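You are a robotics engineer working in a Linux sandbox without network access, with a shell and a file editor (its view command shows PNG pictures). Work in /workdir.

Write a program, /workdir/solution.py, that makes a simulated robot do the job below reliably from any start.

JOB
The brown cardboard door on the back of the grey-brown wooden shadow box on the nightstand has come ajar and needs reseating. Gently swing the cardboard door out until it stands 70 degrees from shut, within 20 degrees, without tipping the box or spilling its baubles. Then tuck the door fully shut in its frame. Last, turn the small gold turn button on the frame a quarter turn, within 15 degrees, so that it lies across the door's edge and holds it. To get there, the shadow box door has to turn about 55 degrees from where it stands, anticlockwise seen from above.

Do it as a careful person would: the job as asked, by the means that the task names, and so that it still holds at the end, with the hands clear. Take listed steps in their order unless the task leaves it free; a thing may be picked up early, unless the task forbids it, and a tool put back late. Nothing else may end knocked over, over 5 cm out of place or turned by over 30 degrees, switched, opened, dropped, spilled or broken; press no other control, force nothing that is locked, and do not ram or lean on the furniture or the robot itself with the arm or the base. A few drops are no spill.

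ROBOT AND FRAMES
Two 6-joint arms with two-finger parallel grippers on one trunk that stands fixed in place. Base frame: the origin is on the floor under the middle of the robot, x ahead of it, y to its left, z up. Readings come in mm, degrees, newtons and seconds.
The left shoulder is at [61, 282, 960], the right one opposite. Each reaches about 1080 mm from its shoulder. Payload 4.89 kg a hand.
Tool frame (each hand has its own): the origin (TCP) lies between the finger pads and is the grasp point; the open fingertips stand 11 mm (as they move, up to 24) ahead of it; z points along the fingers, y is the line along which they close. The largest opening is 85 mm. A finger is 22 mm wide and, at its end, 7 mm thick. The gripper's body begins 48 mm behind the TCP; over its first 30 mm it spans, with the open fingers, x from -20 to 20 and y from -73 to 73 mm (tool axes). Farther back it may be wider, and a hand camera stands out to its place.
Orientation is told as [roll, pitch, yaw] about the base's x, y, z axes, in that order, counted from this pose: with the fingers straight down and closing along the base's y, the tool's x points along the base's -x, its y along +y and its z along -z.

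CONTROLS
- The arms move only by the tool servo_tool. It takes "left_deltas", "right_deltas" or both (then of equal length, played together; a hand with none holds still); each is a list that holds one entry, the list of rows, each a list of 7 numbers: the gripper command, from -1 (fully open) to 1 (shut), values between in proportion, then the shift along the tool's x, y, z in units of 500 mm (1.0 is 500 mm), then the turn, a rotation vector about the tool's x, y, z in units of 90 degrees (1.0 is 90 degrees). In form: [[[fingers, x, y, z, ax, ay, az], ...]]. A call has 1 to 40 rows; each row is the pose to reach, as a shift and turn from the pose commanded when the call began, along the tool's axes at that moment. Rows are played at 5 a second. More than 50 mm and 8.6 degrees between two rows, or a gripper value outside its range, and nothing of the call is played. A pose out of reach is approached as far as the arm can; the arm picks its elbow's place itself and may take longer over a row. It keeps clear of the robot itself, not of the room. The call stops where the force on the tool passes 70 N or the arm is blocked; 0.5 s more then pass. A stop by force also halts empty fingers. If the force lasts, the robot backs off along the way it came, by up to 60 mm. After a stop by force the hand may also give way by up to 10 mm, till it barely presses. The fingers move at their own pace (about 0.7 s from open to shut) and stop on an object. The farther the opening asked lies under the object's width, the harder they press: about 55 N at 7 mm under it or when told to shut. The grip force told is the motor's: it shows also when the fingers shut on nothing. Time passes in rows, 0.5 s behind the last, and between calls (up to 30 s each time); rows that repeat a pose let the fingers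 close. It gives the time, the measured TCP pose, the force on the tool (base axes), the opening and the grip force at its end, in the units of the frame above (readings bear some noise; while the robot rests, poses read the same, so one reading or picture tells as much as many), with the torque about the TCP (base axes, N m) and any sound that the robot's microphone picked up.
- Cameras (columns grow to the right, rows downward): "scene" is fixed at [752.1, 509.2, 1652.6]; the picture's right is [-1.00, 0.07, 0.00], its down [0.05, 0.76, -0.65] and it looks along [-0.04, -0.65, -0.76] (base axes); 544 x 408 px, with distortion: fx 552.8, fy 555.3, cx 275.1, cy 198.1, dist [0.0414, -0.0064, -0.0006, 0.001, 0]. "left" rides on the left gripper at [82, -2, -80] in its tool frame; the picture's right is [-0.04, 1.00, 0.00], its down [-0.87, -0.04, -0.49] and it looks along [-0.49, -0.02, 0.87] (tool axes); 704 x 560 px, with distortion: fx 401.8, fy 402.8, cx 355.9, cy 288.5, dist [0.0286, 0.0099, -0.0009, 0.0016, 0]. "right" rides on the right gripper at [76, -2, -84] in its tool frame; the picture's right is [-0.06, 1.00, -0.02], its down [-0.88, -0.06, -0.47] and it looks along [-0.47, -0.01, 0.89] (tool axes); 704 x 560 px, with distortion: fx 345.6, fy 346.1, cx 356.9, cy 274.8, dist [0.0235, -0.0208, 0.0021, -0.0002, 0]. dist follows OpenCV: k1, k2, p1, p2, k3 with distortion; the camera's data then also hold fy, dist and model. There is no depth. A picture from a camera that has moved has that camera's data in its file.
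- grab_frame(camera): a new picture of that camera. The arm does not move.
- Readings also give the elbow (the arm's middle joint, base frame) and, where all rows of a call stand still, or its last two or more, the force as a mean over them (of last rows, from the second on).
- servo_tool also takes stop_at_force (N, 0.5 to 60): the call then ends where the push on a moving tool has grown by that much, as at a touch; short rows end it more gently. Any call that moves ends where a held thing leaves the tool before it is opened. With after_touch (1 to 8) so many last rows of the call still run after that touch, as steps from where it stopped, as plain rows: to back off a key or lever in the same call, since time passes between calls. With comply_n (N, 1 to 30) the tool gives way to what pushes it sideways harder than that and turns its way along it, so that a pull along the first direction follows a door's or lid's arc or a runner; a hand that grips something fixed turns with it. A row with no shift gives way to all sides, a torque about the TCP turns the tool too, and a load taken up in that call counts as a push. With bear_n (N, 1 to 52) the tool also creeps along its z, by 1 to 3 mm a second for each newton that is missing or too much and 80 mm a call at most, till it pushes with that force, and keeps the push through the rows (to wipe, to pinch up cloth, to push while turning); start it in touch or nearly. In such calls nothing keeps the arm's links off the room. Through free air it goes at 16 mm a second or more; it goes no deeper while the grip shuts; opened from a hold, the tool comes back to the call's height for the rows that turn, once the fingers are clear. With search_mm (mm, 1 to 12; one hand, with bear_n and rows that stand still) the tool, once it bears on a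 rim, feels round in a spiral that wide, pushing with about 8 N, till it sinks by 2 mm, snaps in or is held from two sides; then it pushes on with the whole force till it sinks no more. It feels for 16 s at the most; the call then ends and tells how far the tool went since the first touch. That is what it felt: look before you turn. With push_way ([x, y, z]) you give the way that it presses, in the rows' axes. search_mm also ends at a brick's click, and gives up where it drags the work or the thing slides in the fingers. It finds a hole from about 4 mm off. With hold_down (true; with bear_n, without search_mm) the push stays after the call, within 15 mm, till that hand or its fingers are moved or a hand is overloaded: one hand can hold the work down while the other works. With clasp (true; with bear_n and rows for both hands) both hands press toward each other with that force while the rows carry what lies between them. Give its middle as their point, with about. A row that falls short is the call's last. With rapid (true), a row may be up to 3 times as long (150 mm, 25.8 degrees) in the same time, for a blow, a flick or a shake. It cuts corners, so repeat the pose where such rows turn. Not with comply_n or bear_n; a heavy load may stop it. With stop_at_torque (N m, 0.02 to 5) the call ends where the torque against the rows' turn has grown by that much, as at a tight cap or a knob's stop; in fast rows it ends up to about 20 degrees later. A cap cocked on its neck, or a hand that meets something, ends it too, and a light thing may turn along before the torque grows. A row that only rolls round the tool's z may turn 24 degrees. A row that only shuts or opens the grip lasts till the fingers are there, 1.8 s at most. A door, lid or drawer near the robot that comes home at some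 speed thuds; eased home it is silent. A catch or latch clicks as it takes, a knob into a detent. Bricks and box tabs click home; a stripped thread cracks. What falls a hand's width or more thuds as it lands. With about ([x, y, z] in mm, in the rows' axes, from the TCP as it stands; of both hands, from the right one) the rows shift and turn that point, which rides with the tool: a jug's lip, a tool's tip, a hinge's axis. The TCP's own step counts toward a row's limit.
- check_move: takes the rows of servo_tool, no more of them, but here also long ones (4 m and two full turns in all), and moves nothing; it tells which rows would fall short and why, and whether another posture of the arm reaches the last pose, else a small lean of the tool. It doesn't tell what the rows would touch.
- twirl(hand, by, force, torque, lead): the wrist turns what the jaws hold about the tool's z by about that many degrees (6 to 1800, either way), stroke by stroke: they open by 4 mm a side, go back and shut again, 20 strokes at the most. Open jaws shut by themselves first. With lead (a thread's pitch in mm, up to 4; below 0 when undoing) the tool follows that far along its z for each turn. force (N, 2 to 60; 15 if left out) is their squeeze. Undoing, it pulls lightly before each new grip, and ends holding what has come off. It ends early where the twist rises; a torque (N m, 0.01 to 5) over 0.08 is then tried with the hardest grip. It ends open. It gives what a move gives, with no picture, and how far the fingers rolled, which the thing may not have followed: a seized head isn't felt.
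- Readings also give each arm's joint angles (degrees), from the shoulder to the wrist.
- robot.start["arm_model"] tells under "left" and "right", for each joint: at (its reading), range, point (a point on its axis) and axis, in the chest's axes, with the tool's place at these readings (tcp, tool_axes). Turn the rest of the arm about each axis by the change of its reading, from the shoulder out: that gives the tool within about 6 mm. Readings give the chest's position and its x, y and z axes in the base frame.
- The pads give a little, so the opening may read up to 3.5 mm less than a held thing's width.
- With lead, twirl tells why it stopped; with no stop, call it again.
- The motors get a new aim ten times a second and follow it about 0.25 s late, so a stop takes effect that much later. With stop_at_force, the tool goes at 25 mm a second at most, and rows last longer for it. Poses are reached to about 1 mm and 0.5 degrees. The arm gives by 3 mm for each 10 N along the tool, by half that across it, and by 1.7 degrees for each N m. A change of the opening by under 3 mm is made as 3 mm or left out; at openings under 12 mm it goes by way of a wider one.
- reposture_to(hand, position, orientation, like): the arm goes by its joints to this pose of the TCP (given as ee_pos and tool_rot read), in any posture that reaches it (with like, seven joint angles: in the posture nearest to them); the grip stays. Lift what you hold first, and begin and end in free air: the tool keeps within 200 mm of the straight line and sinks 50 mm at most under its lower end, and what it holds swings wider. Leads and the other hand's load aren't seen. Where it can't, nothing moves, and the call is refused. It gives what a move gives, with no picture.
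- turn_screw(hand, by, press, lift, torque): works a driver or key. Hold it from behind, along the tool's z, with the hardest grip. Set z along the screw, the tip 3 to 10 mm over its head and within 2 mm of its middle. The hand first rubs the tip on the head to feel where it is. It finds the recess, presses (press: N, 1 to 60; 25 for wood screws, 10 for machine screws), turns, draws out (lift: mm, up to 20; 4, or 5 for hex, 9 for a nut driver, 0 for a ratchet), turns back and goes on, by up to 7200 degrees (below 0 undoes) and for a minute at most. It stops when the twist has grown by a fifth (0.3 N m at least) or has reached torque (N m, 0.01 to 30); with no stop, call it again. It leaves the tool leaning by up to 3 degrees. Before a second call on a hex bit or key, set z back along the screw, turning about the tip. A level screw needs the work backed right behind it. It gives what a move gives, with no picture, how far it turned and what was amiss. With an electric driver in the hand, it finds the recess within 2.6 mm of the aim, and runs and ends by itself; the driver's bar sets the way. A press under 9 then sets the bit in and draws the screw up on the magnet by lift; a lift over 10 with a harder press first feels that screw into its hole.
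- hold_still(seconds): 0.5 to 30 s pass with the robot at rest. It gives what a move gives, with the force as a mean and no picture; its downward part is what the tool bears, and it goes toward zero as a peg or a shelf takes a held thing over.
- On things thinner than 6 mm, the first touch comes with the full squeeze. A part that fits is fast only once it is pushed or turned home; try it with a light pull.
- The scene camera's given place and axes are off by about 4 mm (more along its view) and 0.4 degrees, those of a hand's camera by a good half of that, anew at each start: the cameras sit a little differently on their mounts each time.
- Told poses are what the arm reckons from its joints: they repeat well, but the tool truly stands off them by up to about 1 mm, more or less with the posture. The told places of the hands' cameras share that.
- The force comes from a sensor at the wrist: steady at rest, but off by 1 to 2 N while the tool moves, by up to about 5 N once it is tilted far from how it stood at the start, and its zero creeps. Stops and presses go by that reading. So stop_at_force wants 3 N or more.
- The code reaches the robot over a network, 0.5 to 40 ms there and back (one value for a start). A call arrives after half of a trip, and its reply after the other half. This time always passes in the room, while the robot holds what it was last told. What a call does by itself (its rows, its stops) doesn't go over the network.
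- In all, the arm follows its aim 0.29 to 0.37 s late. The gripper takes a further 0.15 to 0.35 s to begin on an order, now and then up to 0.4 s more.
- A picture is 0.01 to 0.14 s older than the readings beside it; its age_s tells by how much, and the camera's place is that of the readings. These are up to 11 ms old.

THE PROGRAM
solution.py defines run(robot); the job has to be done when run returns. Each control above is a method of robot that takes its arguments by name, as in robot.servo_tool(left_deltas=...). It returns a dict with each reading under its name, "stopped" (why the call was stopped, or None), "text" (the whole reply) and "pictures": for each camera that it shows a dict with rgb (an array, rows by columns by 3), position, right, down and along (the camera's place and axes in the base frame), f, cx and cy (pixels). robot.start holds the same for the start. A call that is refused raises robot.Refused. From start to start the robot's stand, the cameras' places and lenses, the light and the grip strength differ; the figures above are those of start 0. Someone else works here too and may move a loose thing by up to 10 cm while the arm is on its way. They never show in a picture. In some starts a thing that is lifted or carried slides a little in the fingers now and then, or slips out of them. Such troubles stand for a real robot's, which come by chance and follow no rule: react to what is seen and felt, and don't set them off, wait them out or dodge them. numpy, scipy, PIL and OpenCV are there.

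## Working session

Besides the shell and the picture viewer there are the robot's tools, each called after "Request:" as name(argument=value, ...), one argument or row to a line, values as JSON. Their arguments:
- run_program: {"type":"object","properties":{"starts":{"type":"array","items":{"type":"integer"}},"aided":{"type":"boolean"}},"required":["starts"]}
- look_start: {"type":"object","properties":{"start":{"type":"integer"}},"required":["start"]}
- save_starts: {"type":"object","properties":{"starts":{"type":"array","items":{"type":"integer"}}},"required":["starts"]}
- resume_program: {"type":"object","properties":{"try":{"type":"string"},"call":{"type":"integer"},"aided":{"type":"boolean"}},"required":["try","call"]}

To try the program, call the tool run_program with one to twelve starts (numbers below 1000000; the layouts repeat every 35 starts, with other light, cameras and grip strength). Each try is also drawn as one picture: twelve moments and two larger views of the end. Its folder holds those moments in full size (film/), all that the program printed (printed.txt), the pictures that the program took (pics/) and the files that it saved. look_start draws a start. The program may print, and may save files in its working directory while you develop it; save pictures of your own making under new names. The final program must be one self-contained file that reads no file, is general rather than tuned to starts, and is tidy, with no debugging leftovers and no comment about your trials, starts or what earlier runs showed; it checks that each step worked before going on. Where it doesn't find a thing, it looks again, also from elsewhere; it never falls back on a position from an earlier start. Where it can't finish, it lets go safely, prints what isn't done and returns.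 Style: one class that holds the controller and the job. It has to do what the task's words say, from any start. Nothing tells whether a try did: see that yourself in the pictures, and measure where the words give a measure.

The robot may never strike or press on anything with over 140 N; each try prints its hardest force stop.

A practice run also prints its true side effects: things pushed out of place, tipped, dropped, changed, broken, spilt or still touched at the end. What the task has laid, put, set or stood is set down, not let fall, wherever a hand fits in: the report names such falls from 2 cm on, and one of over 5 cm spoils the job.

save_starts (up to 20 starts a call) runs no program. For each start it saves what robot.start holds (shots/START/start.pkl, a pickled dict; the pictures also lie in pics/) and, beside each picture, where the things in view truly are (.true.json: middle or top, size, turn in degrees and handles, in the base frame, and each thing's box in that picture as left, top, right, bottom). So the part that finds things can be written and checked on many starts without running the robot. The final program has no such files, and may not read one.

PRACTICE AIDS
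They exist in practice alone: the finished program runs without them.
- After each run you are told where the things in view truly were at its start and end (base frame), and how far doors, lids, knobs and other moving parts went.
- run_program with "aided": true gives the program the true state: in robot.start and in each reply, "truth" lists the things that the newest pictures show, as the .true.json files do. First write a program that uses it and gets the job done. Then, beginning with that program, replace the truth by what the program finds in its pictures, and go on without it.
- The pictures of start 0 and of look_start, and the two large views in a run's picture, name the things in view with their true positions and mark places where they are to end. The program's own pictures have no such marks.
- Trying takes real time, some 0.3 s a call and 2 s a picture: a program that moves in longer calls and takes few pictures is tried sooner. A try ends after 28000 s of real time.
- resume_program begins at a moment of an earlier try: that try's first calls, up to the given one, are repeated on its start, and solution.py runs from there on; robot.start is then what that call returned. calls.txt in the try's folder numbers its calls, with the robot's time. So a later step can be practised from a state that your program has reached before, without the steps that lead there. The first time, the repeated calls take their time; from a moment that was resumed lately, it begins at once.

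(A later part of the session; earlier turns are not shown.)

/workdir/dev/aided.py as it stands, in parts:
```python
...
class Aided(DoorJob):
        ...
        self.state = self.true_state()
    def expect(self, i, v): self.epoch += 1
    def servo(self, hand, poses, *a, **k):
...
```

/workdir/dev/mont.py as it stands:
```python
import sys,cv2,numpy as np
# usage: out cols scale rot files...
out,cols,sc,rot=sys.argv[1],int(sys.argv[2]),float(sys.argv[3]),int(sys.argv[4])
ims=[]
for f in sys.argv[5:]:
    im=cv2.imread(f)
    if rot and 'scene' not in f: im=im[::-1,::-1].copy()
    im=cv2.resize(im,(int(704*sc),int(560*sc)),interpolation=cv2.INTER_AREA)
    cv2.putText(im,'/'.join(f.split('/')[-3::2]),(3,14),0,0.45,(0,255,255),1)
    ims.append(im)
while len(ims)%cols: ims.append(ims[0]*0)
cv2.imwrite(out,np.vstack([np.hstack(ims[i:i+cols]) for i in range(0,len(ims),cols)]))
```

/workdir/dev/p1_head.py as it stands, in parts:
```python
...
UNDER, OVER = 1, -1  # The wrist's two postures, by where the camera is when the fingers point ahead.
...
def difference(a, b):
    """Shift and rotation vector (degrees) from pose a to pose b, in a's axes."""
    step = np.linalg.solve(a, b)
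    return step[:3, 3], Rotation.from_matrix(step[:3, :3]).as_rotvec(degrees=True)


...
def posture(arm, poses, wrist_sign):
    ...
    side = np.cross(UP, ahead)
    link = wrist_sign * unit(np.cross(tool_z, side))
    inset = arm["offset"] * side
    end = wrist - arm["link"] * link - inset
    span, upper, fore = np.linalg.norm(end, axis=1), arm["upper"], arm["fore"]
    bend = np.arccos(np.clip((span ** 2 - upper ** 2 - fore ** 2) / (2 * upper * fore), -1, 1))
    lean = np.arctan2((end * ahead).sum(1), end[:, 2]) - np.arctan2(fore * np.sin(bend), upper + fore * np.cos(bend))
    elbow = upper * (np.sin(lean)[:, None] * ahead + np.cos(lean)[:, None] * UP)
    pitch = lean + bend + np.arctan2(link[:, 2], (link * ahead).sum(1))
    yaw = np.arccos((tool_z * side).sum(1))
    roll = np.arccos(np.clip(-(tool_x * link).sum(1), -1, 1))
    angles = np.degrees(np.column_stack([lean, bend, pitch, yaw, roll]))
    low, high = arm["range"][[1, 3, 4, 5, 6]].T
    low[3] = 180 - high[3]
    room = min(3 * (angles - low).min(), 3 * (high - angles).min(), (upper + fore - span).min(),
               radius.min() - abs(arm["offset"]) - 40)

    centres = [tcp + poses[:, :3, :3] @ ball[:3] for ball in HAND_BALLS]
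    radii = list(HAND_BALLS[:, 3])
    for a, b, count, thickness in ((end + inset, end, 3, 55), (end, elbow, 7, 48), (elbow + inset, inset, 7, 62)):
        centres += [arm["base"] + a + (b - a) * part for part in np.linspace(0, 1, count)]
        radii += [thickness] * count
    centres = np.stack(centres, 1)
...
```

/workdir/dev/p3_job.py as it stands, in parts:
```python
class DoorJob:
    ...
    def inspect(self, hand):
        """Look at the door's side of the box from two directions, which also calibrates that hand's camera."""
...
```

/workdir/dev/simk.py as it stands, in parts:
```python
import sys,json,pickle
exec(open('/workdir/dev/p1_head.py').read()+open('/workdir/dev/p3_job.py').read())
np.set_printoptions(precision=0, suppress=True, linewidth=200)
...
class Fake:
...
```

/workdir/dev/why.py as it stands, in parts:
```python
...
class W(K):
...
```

```bash
cd /workdir; python3 - <<'E'
s=open('dev/p1_head.py').read()
s=s.replace("pitch = lean + bend + np.arctan2(link[:, 2], (link * ahead).sum(1))","pitch = lean + bend + wrist_sign * np.pi / 2 + np.arctan2(tool_z[:, 2], (tool_z * ahead).sum(1))")
s=s.replace("    low[3] = 180 - high[3]\n","    low[3], high[3] = 18, 162  # Beyond these the wrist is all but singular.\n")
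open('dev/p1_head.py','w').write(s)
E
python3 dev/simk.py 1 | cut -c1-150 | grep -E "FAIL|\([12]?[0-9]\)"; timeout 500 python3 dev/simk.py 3 q | cut -c1-200
```

```text
1  370 door:l(70,10)(44) door:l(70,10)(44) face:l0(25) look:l0(40) look:l0(40) look:l0(40) 
11  394 door:l(70,48)(36) door:l(55,38)(25) face:l0(30) look:l-15(50) look:l-15(50) look:l-15(50) 
13  373 door:l(55,10)(38) way:l3(38) door:l(55,10)(44) face:l0(42) look:l0(22) way:l0(22) way:l0(22) look:l0(22) way:l0(22) way:l0(22) look:l0(22) way
15  364 door:l(70,10)(44) door:l(70,10)(44) face:l0(38) look:l0(48) look:l0(48) way:l0(28) look:l0(48) 
20  375 door:l(70,10)(45) way:l0(17) door:l(70,10)(44) abov:l6(44) face:r1(58) look:r30(35) look:r30(35) look:r30(35) 
3 [-13. -99.   0.  -6.] 32 door:l(70,10)(44) FAIL there is no room for the left hand's way
17 [-66.  75.   0.  -8.] 164 door:l(70,10)(45) door:l(70,10)(44) face:l0(20) flip:l9(65) look:l-15(41) FAIL there is no room for a close look
17 [-69. -73.   0.   9.] 32 door:l(70,10)(45) FAIL there is no room for the left hand's way
```

```bash
cd /workdir; cat dev/p1_head.py dev/p3_job.py dev/aided.py > solution.py; python3 -c "import ast;ast.parse(open('solution.py').read())"
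```

```text
(no output)
```

Request:
run_program(
  starts=[70,73],
  aided=true,
)

```text
start 70: the program ran to its end; ended at 85 s after 41 calls; force stops 0; side effects: none; picture: runs/009_start70/film.png
truly, at the start (base frame, mm): shadow box door middle [858.0, -28.0, 875.0], turned to 15.0 degrees (shut 0.0, open 120.0); shadow box turn button middle [896.0, 71.0, 932.0], turned to 90.0 degrees (shut 0.0, open 90.0)
truly, at the end (base frame, mm): shadow box door middle [883.0, -30.0, 875.0], turned to 0.0 degrees (shut 0.0, open 120.0); shadow box turn button middle [898.0, 71.0, 932.0], turned to 90.0 degrees (shut 0.0, open 90.0); shadow box middle [913.0, -37.0, 875.0], turned 78.0 degrees; gift bow middle [913.0, -38.0, 1047.0], turned 78.0 degrees; black jar candle middle [1025.0, 188.0, 788.0], turned -52.0 degrees; top nightstand drawer middle [939.0, 51.0, 578.0], slid to 0.0 (shut 0.0, open 298.0); glass candle lid middle [1103.0, -73.0, 729.0], turned -144.0 degrees; striped jar candle middle [1136.0, 154.0, 805.0], turned -74.0 degrees; wood slice middle [1091.0, 226.0, 730.0], turned -66.0 degrees; red jar candle middle [1069.0, -205.0, 766.0], turned -126.0 degrees; glass vase middle [1086.0, 330.0, 895.0], turned -67.0 degrees; middle nightstand drawer middle [934.0, 51.0, 425.0], slid to 0.0 (shut 0.0, open 298.0)
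truly, parts that move: shadow box door turns from 0 (shut) to 120 (open) degrees: 15 at the start, 0 to 70.4 on the way, 0 at the end; shadow box turn button turns from 0 (shut) to 90 (open) degrees: 90 at the start, 90 to 90 on the way, 90 at the end; top nightstand drawer slides from 0 (shut) to 298 (open) mm: 0 at the start, 0 to 0 on the way, 0 at the end; middle nightstand drawer slides from 0 (shut) to 298 (open) mm: 0 at the start, 0 to 0 on the way, 0 at the end
FAIL there is no room for the left hand's way
left [  0.    1.    0.   -0.6  -0.  -15.    0. ]

start 73: the program ran to its end; ended at 127 s after 65 calls; force stops 0; side effects: none; picture: runs/009_start73/film.png
truly, at the start (base frame, mm): shadow box door middle [550.0, 442.0, 809.0], turned to 15.0 degrees (shut 0.0, open 120.0); shadow box turn button middle [464.0, 486.0, 860.0], turned to 90.0 degrees (shut 0.0, open 90.0); gift bow middle [563.0, 490.0, 964.0], turned 163.0 degrees; shadow box middle [562.0, 491.0, 809.0], turned 163.0 degrees; bauble middle [568.0, 490.0, 804.0], turned -100.0 degrees; bauble middle [543.0, 498.0, 771.0], turned -17.0 degrees; bauble middle [606.0, 478.0, 800.0], turned -40.0 degrees; bauble middle [583.0, 485.0, 768.0], turned -11.0 degrees; bauble middle [522.0, 504.0, 733.0], turned 148.0 degrees; black jar candle middle [521.0, 699.0, 728.0], turned -42.0 degrees; bauble middle [626.0, 472.0, 767.0], turned -91.0 degrees; glass vase middle [563.0, 831.0, 829.0], turned -56.0 degrees; striped jar candle middle [626.0, 694.0, 744.0], turned -64.0 degrees; bauble middle [604.0, 479.0, 734.0], turned -101.0 degrees; bauble middle [543.0, 498.0, 698.0], turned 67.0 degrees; wood slice middle [578.0, 745.0, 676.0], turned -56.0 degrees
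truly, at the end (base frame, mm): shadow box door middle [554.0, 464.0, 809.0], turned to 0.0 degrees (shut 0.0, open 120.0); shadow box turn button middle [474.0, 483.0, 851.0], turned to 1.7 degrees (shut 0.0, open 90.0); gift bow middle [563.0, 491.0, 964.0], turned 163.0 degrees; bauble middle [606.0, 478.0, 800.0], turned -40.0 degrees; bauble middle [569.0, 490.0, 804.0], turned -101.0 degrees; shadow box middle [563.0, 491.0, 809.0], turned 163.0 degrees; bauble middle [627.0, 472.0, 767.0], turned -90.0 degrees; bauble middle [584.0, 485.0, 768.0], turned -11.0 degrees; bauble middle [543.0, 498.0, 771.0], turned -17.0 degrees; bauble middle [605.0, 478.0, 734.0], turned -100.0 degrees; bauble middle [564.0, 491.0, 733.0], turned -45.0 degrees; bauble middle [500.0, 511.0, 766.0], turned 112.0 degrees; bauble middle [625.0, 472.0, 698.0], turned 94.0 degrees; bauble middle [522.0, 504.0, 733.0], turned 148.0 degrees; bauble middle [585.0, 485.0, 698.0], turned -118.0 degrees; bauble middle [543.0, 498.0, 698.0], turned 73.0 degrees
truly, parts that move: shadow box door turns from 0 (shut) to 120 (open) degrees: 15 at the start, 0 to 70.2 on the way, 0 at the end; shadow box turn button turns from 0 (shut) to 90 (open) degrees: 90 at the start, 1.7 to 90 on the way, 1.7 at the end
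right [  1.    0.    0.    0.    0.  -15.  -88.3]
```

View /workdir/runs/009_start73/film.png

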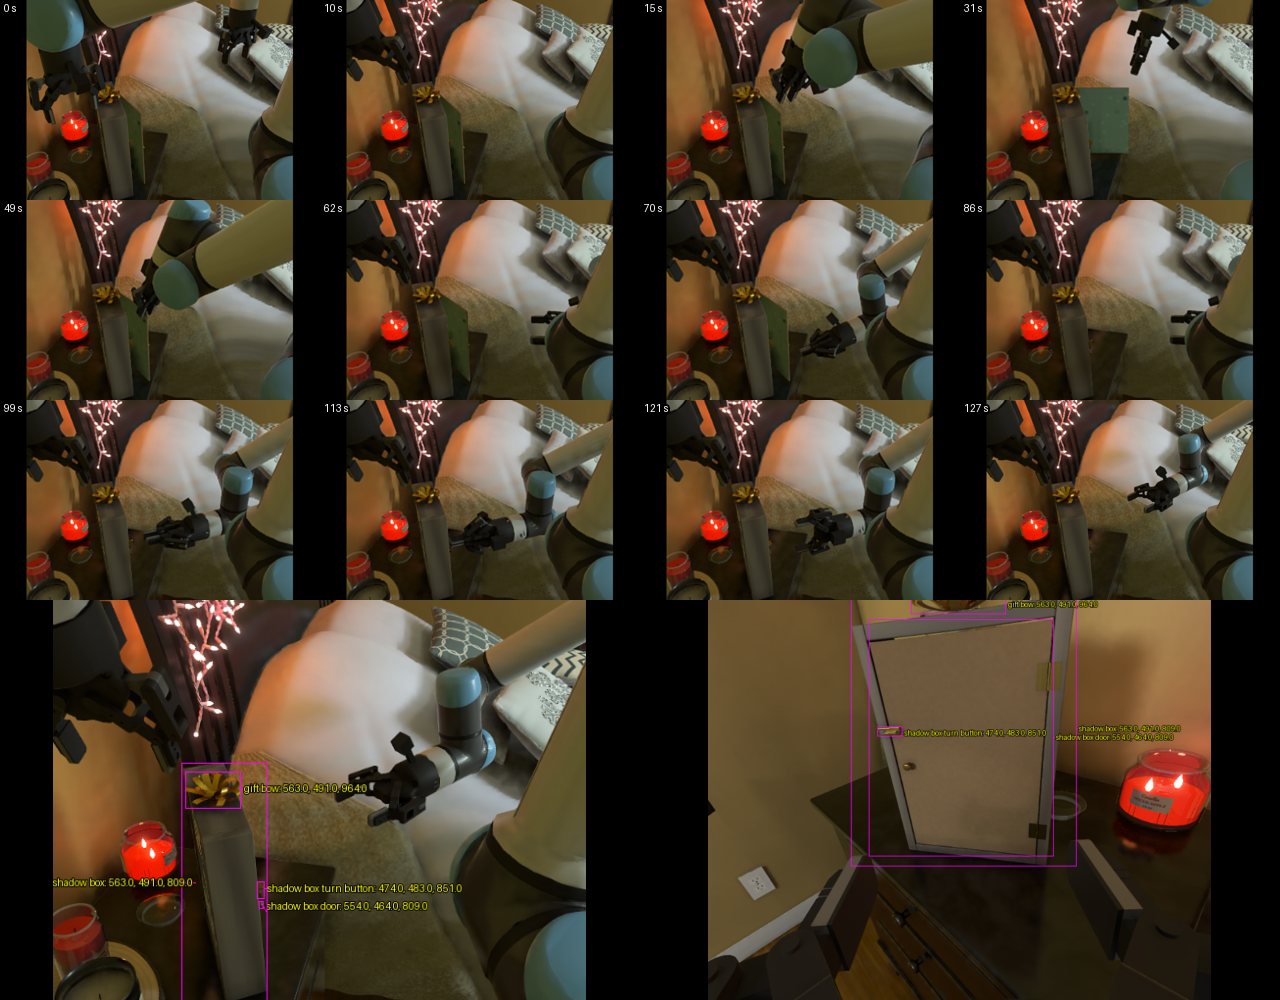

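```bash
cd /workdir; cat > dev/mv.py <<'E'
import sys,pickle,numpy as np
exec(open('/workdir/dev/p1_head.py').read())
np.set_printoptions(precision=1,suppress=True,linewidth=220)
D=pickle.load(open(sys.argv[1]+'/data.pkl','rb'))
s0=D['moves'][0]['state']
for m in D['moves'][int(sys.argv[2]) if len(sys.argv)>2 else 0:]:
    sh,tu=difference(m['poses'][-1],m['got'])
    print('%5.1f'%m['t'],m['hand'][0],m['got'][:3,3].round(),'err',sh,np.round(np.linalg.norm(tu),1),'w',m['w'],'q',np.round(m['q'])[[0,1,3,4,5,6]].astype(int),'F',np.array(m['F']),'d',(m['state']-s0)[[0,1,2,3]],m['state'][5:],m['stop'] or '')
E
python3 dev/mv.py runs/009_start70 14
```

```text
 52.2 l [ 817.   75. 1080.] err [-0.3 -0.3  0.2] 0.5 w 23.6 q [ 11  37  57 110  74 -70] F [ 0.9  0.2 -0.5] d [0. 0. 0. 0.] [21.1 90. ] 
 54.9 l [ 816.   75. 1079.] err [-0.1 -0.7  0.2] 0.5 w 85.2 q [ 11  37  57 111  74 -70] F [ 0.7 -0.2 -0.1] d [0. 0. 0. 0.] [21.1 90. ] 
 58.7 l [ 552.  382. 1246.] err [ 1.6 -1.   0.7] 0.2 w 85.2 q [-32 -16  99  91  49 -78] F [ 1.3 -0.8 -1.2] d [0. 0. 0. 0.] [21.1 90. ] 
 65.4 l [681. 147. 947.] err [0.2 0.1 0.6] 0.3 w 85.2 q [ -3  24 111  37 -46  -6] F [ 2.7 -0.6 -1.1] d [0. 0. 0. 0.] [21.1 90. ] 
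 68.5 l [730. -80. 895.] err [-1.1 -1.1  0.4] 0.2 w 85.2 q [  42   61   52   10 -150   10] F [ 3.1 -0.4  1.2] d [0. 0. 0. 0.] [21.1 90. ] 
 70.7 l [761.  48. 825.] err [ 0.6  0.3 -0.6] 0.3 w 85.2 q [  21   46   90   34 -100    2] F [ 3.1 -1.5 -0.4] d [0. 0. 0. 0.] [21.1 90. ] 
 73.6 l [761.  48. 825.] err [-0.  0. -0.] 0.0 w 0.0 q [  21   46   90   34 -100    2] F [ 2.8 -1.5  0.1] d [0. 0. 0. 0.] [21.1 90. ] 
 78.4 l [859.  38. 814.] err [-0.7  0.1  0. ] 0.5 w 0.0 q [ 19  56  71  24 -97   2] F [ 3.2 -0.8  0.6] d [0. 0. 0. 0.] [ 2.9 90. ] 
 83.0 l [864.  37. 814.] err [0.1 0.3 0. ] 0.3 w 0.0 q [ 19  57  70  24 -97   1] F [ 3.1 -1.9 -1.2] d [ 0.   1.   0.  -0.6] [ 0. 90.] 
 85.0 l [806.  50. 827.] err [-0.2 -0.5 -0.5] 0.3 w 0.0 q [ 19  49  83  30 -98   2] F [ 3.3 -1.2 -0.7] d [ 0.   1.   0.  -0.6] [ 0. 90.] 
```

```bash
cd /workdir; cat > dev/why2.py <<'E'
import sys
run=sys.argv[1]; sys.argv=sys.argv[:1]
exec(open('/workdir/dev/why.py').read())
D=pickle.load(open(run+'/data.pkl','rb'))
j=W(Fake(int(run.split('start')[-1])%35))
for m in D['moves']:
    j.aim[m['hand']]=m['got']; j.wrist[m['hand']]=UNDER if m['q'][5]>0 else OVER
j.state=m['state']; h=m['hand']
print(j.state,j.wrist)
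try: j.inspect(h); print('ok',j.notes)
except RuntimeError as e: print(e)
E
python3 dev/why2.py runs/009_start70; tail -5 runs/009_start70/calls.txt | cut -c1-200; python3 - <<'E'
import pickle
D=pickle.load(open('/workdir/runs/009_start70/data.pkl','rb'))
print([(l['cam'],l['tag']) for l in D['log']])
print(D['log'][-1]['readings']['right_joint angles'],D['log'][-1]['readings']['right_ee_pos'])
E
```

```text
[ 861. -120.  875.   78.    1.    0.   90.] {'left': -1, 'right': 1}
ok ['look:l30(39)']
37 70.8 s grab_frame
38 73.6 s servo_tool
39 78.4 s servo_tool
40 83.0 s servo_tool
41 85.0 s servo_tool
[('left', 'start'), ('right', 'start'), ('scene', 'start'), ('left', 1), ('right', 1), ('scene', 1), ('left', 2), ('right', 2), ('left', 3), ('right', 3), ('left', 4), ('right', 4), ('left', 5), ('right', 5), ('left', 6), ('left', 7), ('left', 8), ('right', 8)]
[-37.5, -15.3, 0.0, 98.3, 90.3, 50.7, -79.0] [552.4, -435.5, 1244.8]
```

```bash
cd /workdir; sed -i 's/def expect(self, i, v): self.epoch += 1/def expect(self, i, v): self.epoch += 1; self.state = changed(self.state, i, v)/' dev/aided.py; cat dev/p1_head.py dev/p3_job.py dev/aided.py > solution.py; ls runs/009_start73/pics/*.png | wc -l; python3 dev/mont.py pics/m.png 5 0.45 0 $(ls runs/009_start73/pics/*.png | tail -n +4 | head -25); du -sh runs/009_start73; df -h /workdir | tail -1; python3 dev/mv.py runs/009_start73 24
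```

```text
28
49M	runs/009_start73
/dev/vda        252G  1.8G   80G   3% /
 83.7 r [356. 282. 882.] err [ 0.5 -0.2 -0.1] 0.1 w 0.0 q [  64   40   96   39 -111    2] F [-1.2  1.3  1.1] d [ 0.   0.   0.  -0.1] [ 0. 90.] 
 86.3 r [356. 282. 882.] err [ 0.1  0.  -0. ] 0.0 w 85.0 q [  64   40   96   39 -111    2] F [-1.   1.2  1.3] d [ 0.   0.   0.  -0.1] [ 0. 90.] 
 88.9 r [545. 250. 856.] err [ 0.4  0.3 -0.4] 0.3 w 85.0 q [ 30  52  76  28 -33  -9] F [-1.9  2.6  1.7] d [ 0.   0.   0.  -0.1] [ 0. 90.] 
 92.9 r [451. 401. 851.] err [-0.3  0.   0.4] 0.2 w 85.0 q [ 50  56  73  39 -67  90] F [-1.2  1.8  1.7] d [ 0.   0.   0.  -0.1] [ 0. 90.] 
 96.8 r [444. 423. 864.] err [-0.2 -0.2 -0.2] 0.4 w 85.0 q [ 52  57  69  36 -69   0] F [-1.6  2.   1.8] d [ 0.   0.   0.  -0.1] [ 0. 90.] 
 99.4 r [444. 423. 864.] err [-0.2 -0.2 -0.2] 0.4 w 15.2 q [ 52  57  69  36 -69   0] F [-1.4  1.9  1.7] d [ 0.   0.   0.  -0.1] [ 0. 90.] 
102.5 r [456. 461. 864.] err [-0.4 -0.1 -0.5] 0.4 w 15.2 q [ 53  62  58  30 -70   0] F [-1.7  2.1  1.7] d [ 0.   0.   0.  -0.1] [ 0. 90.] 
104.9 r [456. 461. 864.] err [-0.3 -0.1 -0.5] 0.3 w 2.3 q [ 53  62  58  30 -70   0] F [-1.9  1.9  1.8] d [ 0.   0.   0.  -0.1] [ 0. 90.] 
113.2 r [468. 457. 852.] err [-0.4 -0.2 -0.8] 0.2 w 2.3 q [ 52  63  58  31 -69  88] F [-1.5  2.   4.3] d [1. 0. 0. 0.] [0.  1.7] 
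115.3 r [468. 457. 851.] err [-0.7  0.5 -0.7] 0.2 w 14.8 q [ 52  63  58  31 -69  88] F [-1.9  2.3  1.5] d [1. 0. 0. 0.] [0.  1.7] 
117.9 r [451. 400. 852.] err [0.1 0.1 0.2] 0.2 w 14.8 q [ 50  56  73  39 -67  88] F [-1.7  2.6  1.5] d [1. 0. 0. 0.] [0.  1.7] 
120.7 r [451. 400. 852.] err [-0.  -0.  -0.3] 0.2 w 85.0 q [ 50  56  73  39 -67  88] F [-1.3  2.3  1.6] d [1. 0. 0. 0.] [0.  1.7] 
124.7 r [356. 282. 881.] err [-0.1 -0.3 -0.6] 0.3 w 85.0 q [  63   40   96   39 -111    2] F [-1.3  1.5  0.8] d [1. 0. 0. 0.] [0.  1.7] 
127.3 r [546. 250. 856.] err [-0.1  0.2 -0.4] 0.5 w 85.0 q [ 30  52  76  28 -33  -9] F [-1.5  2.   1.4] d [1. 0. 0. 0.] [0.  1.7] 
```

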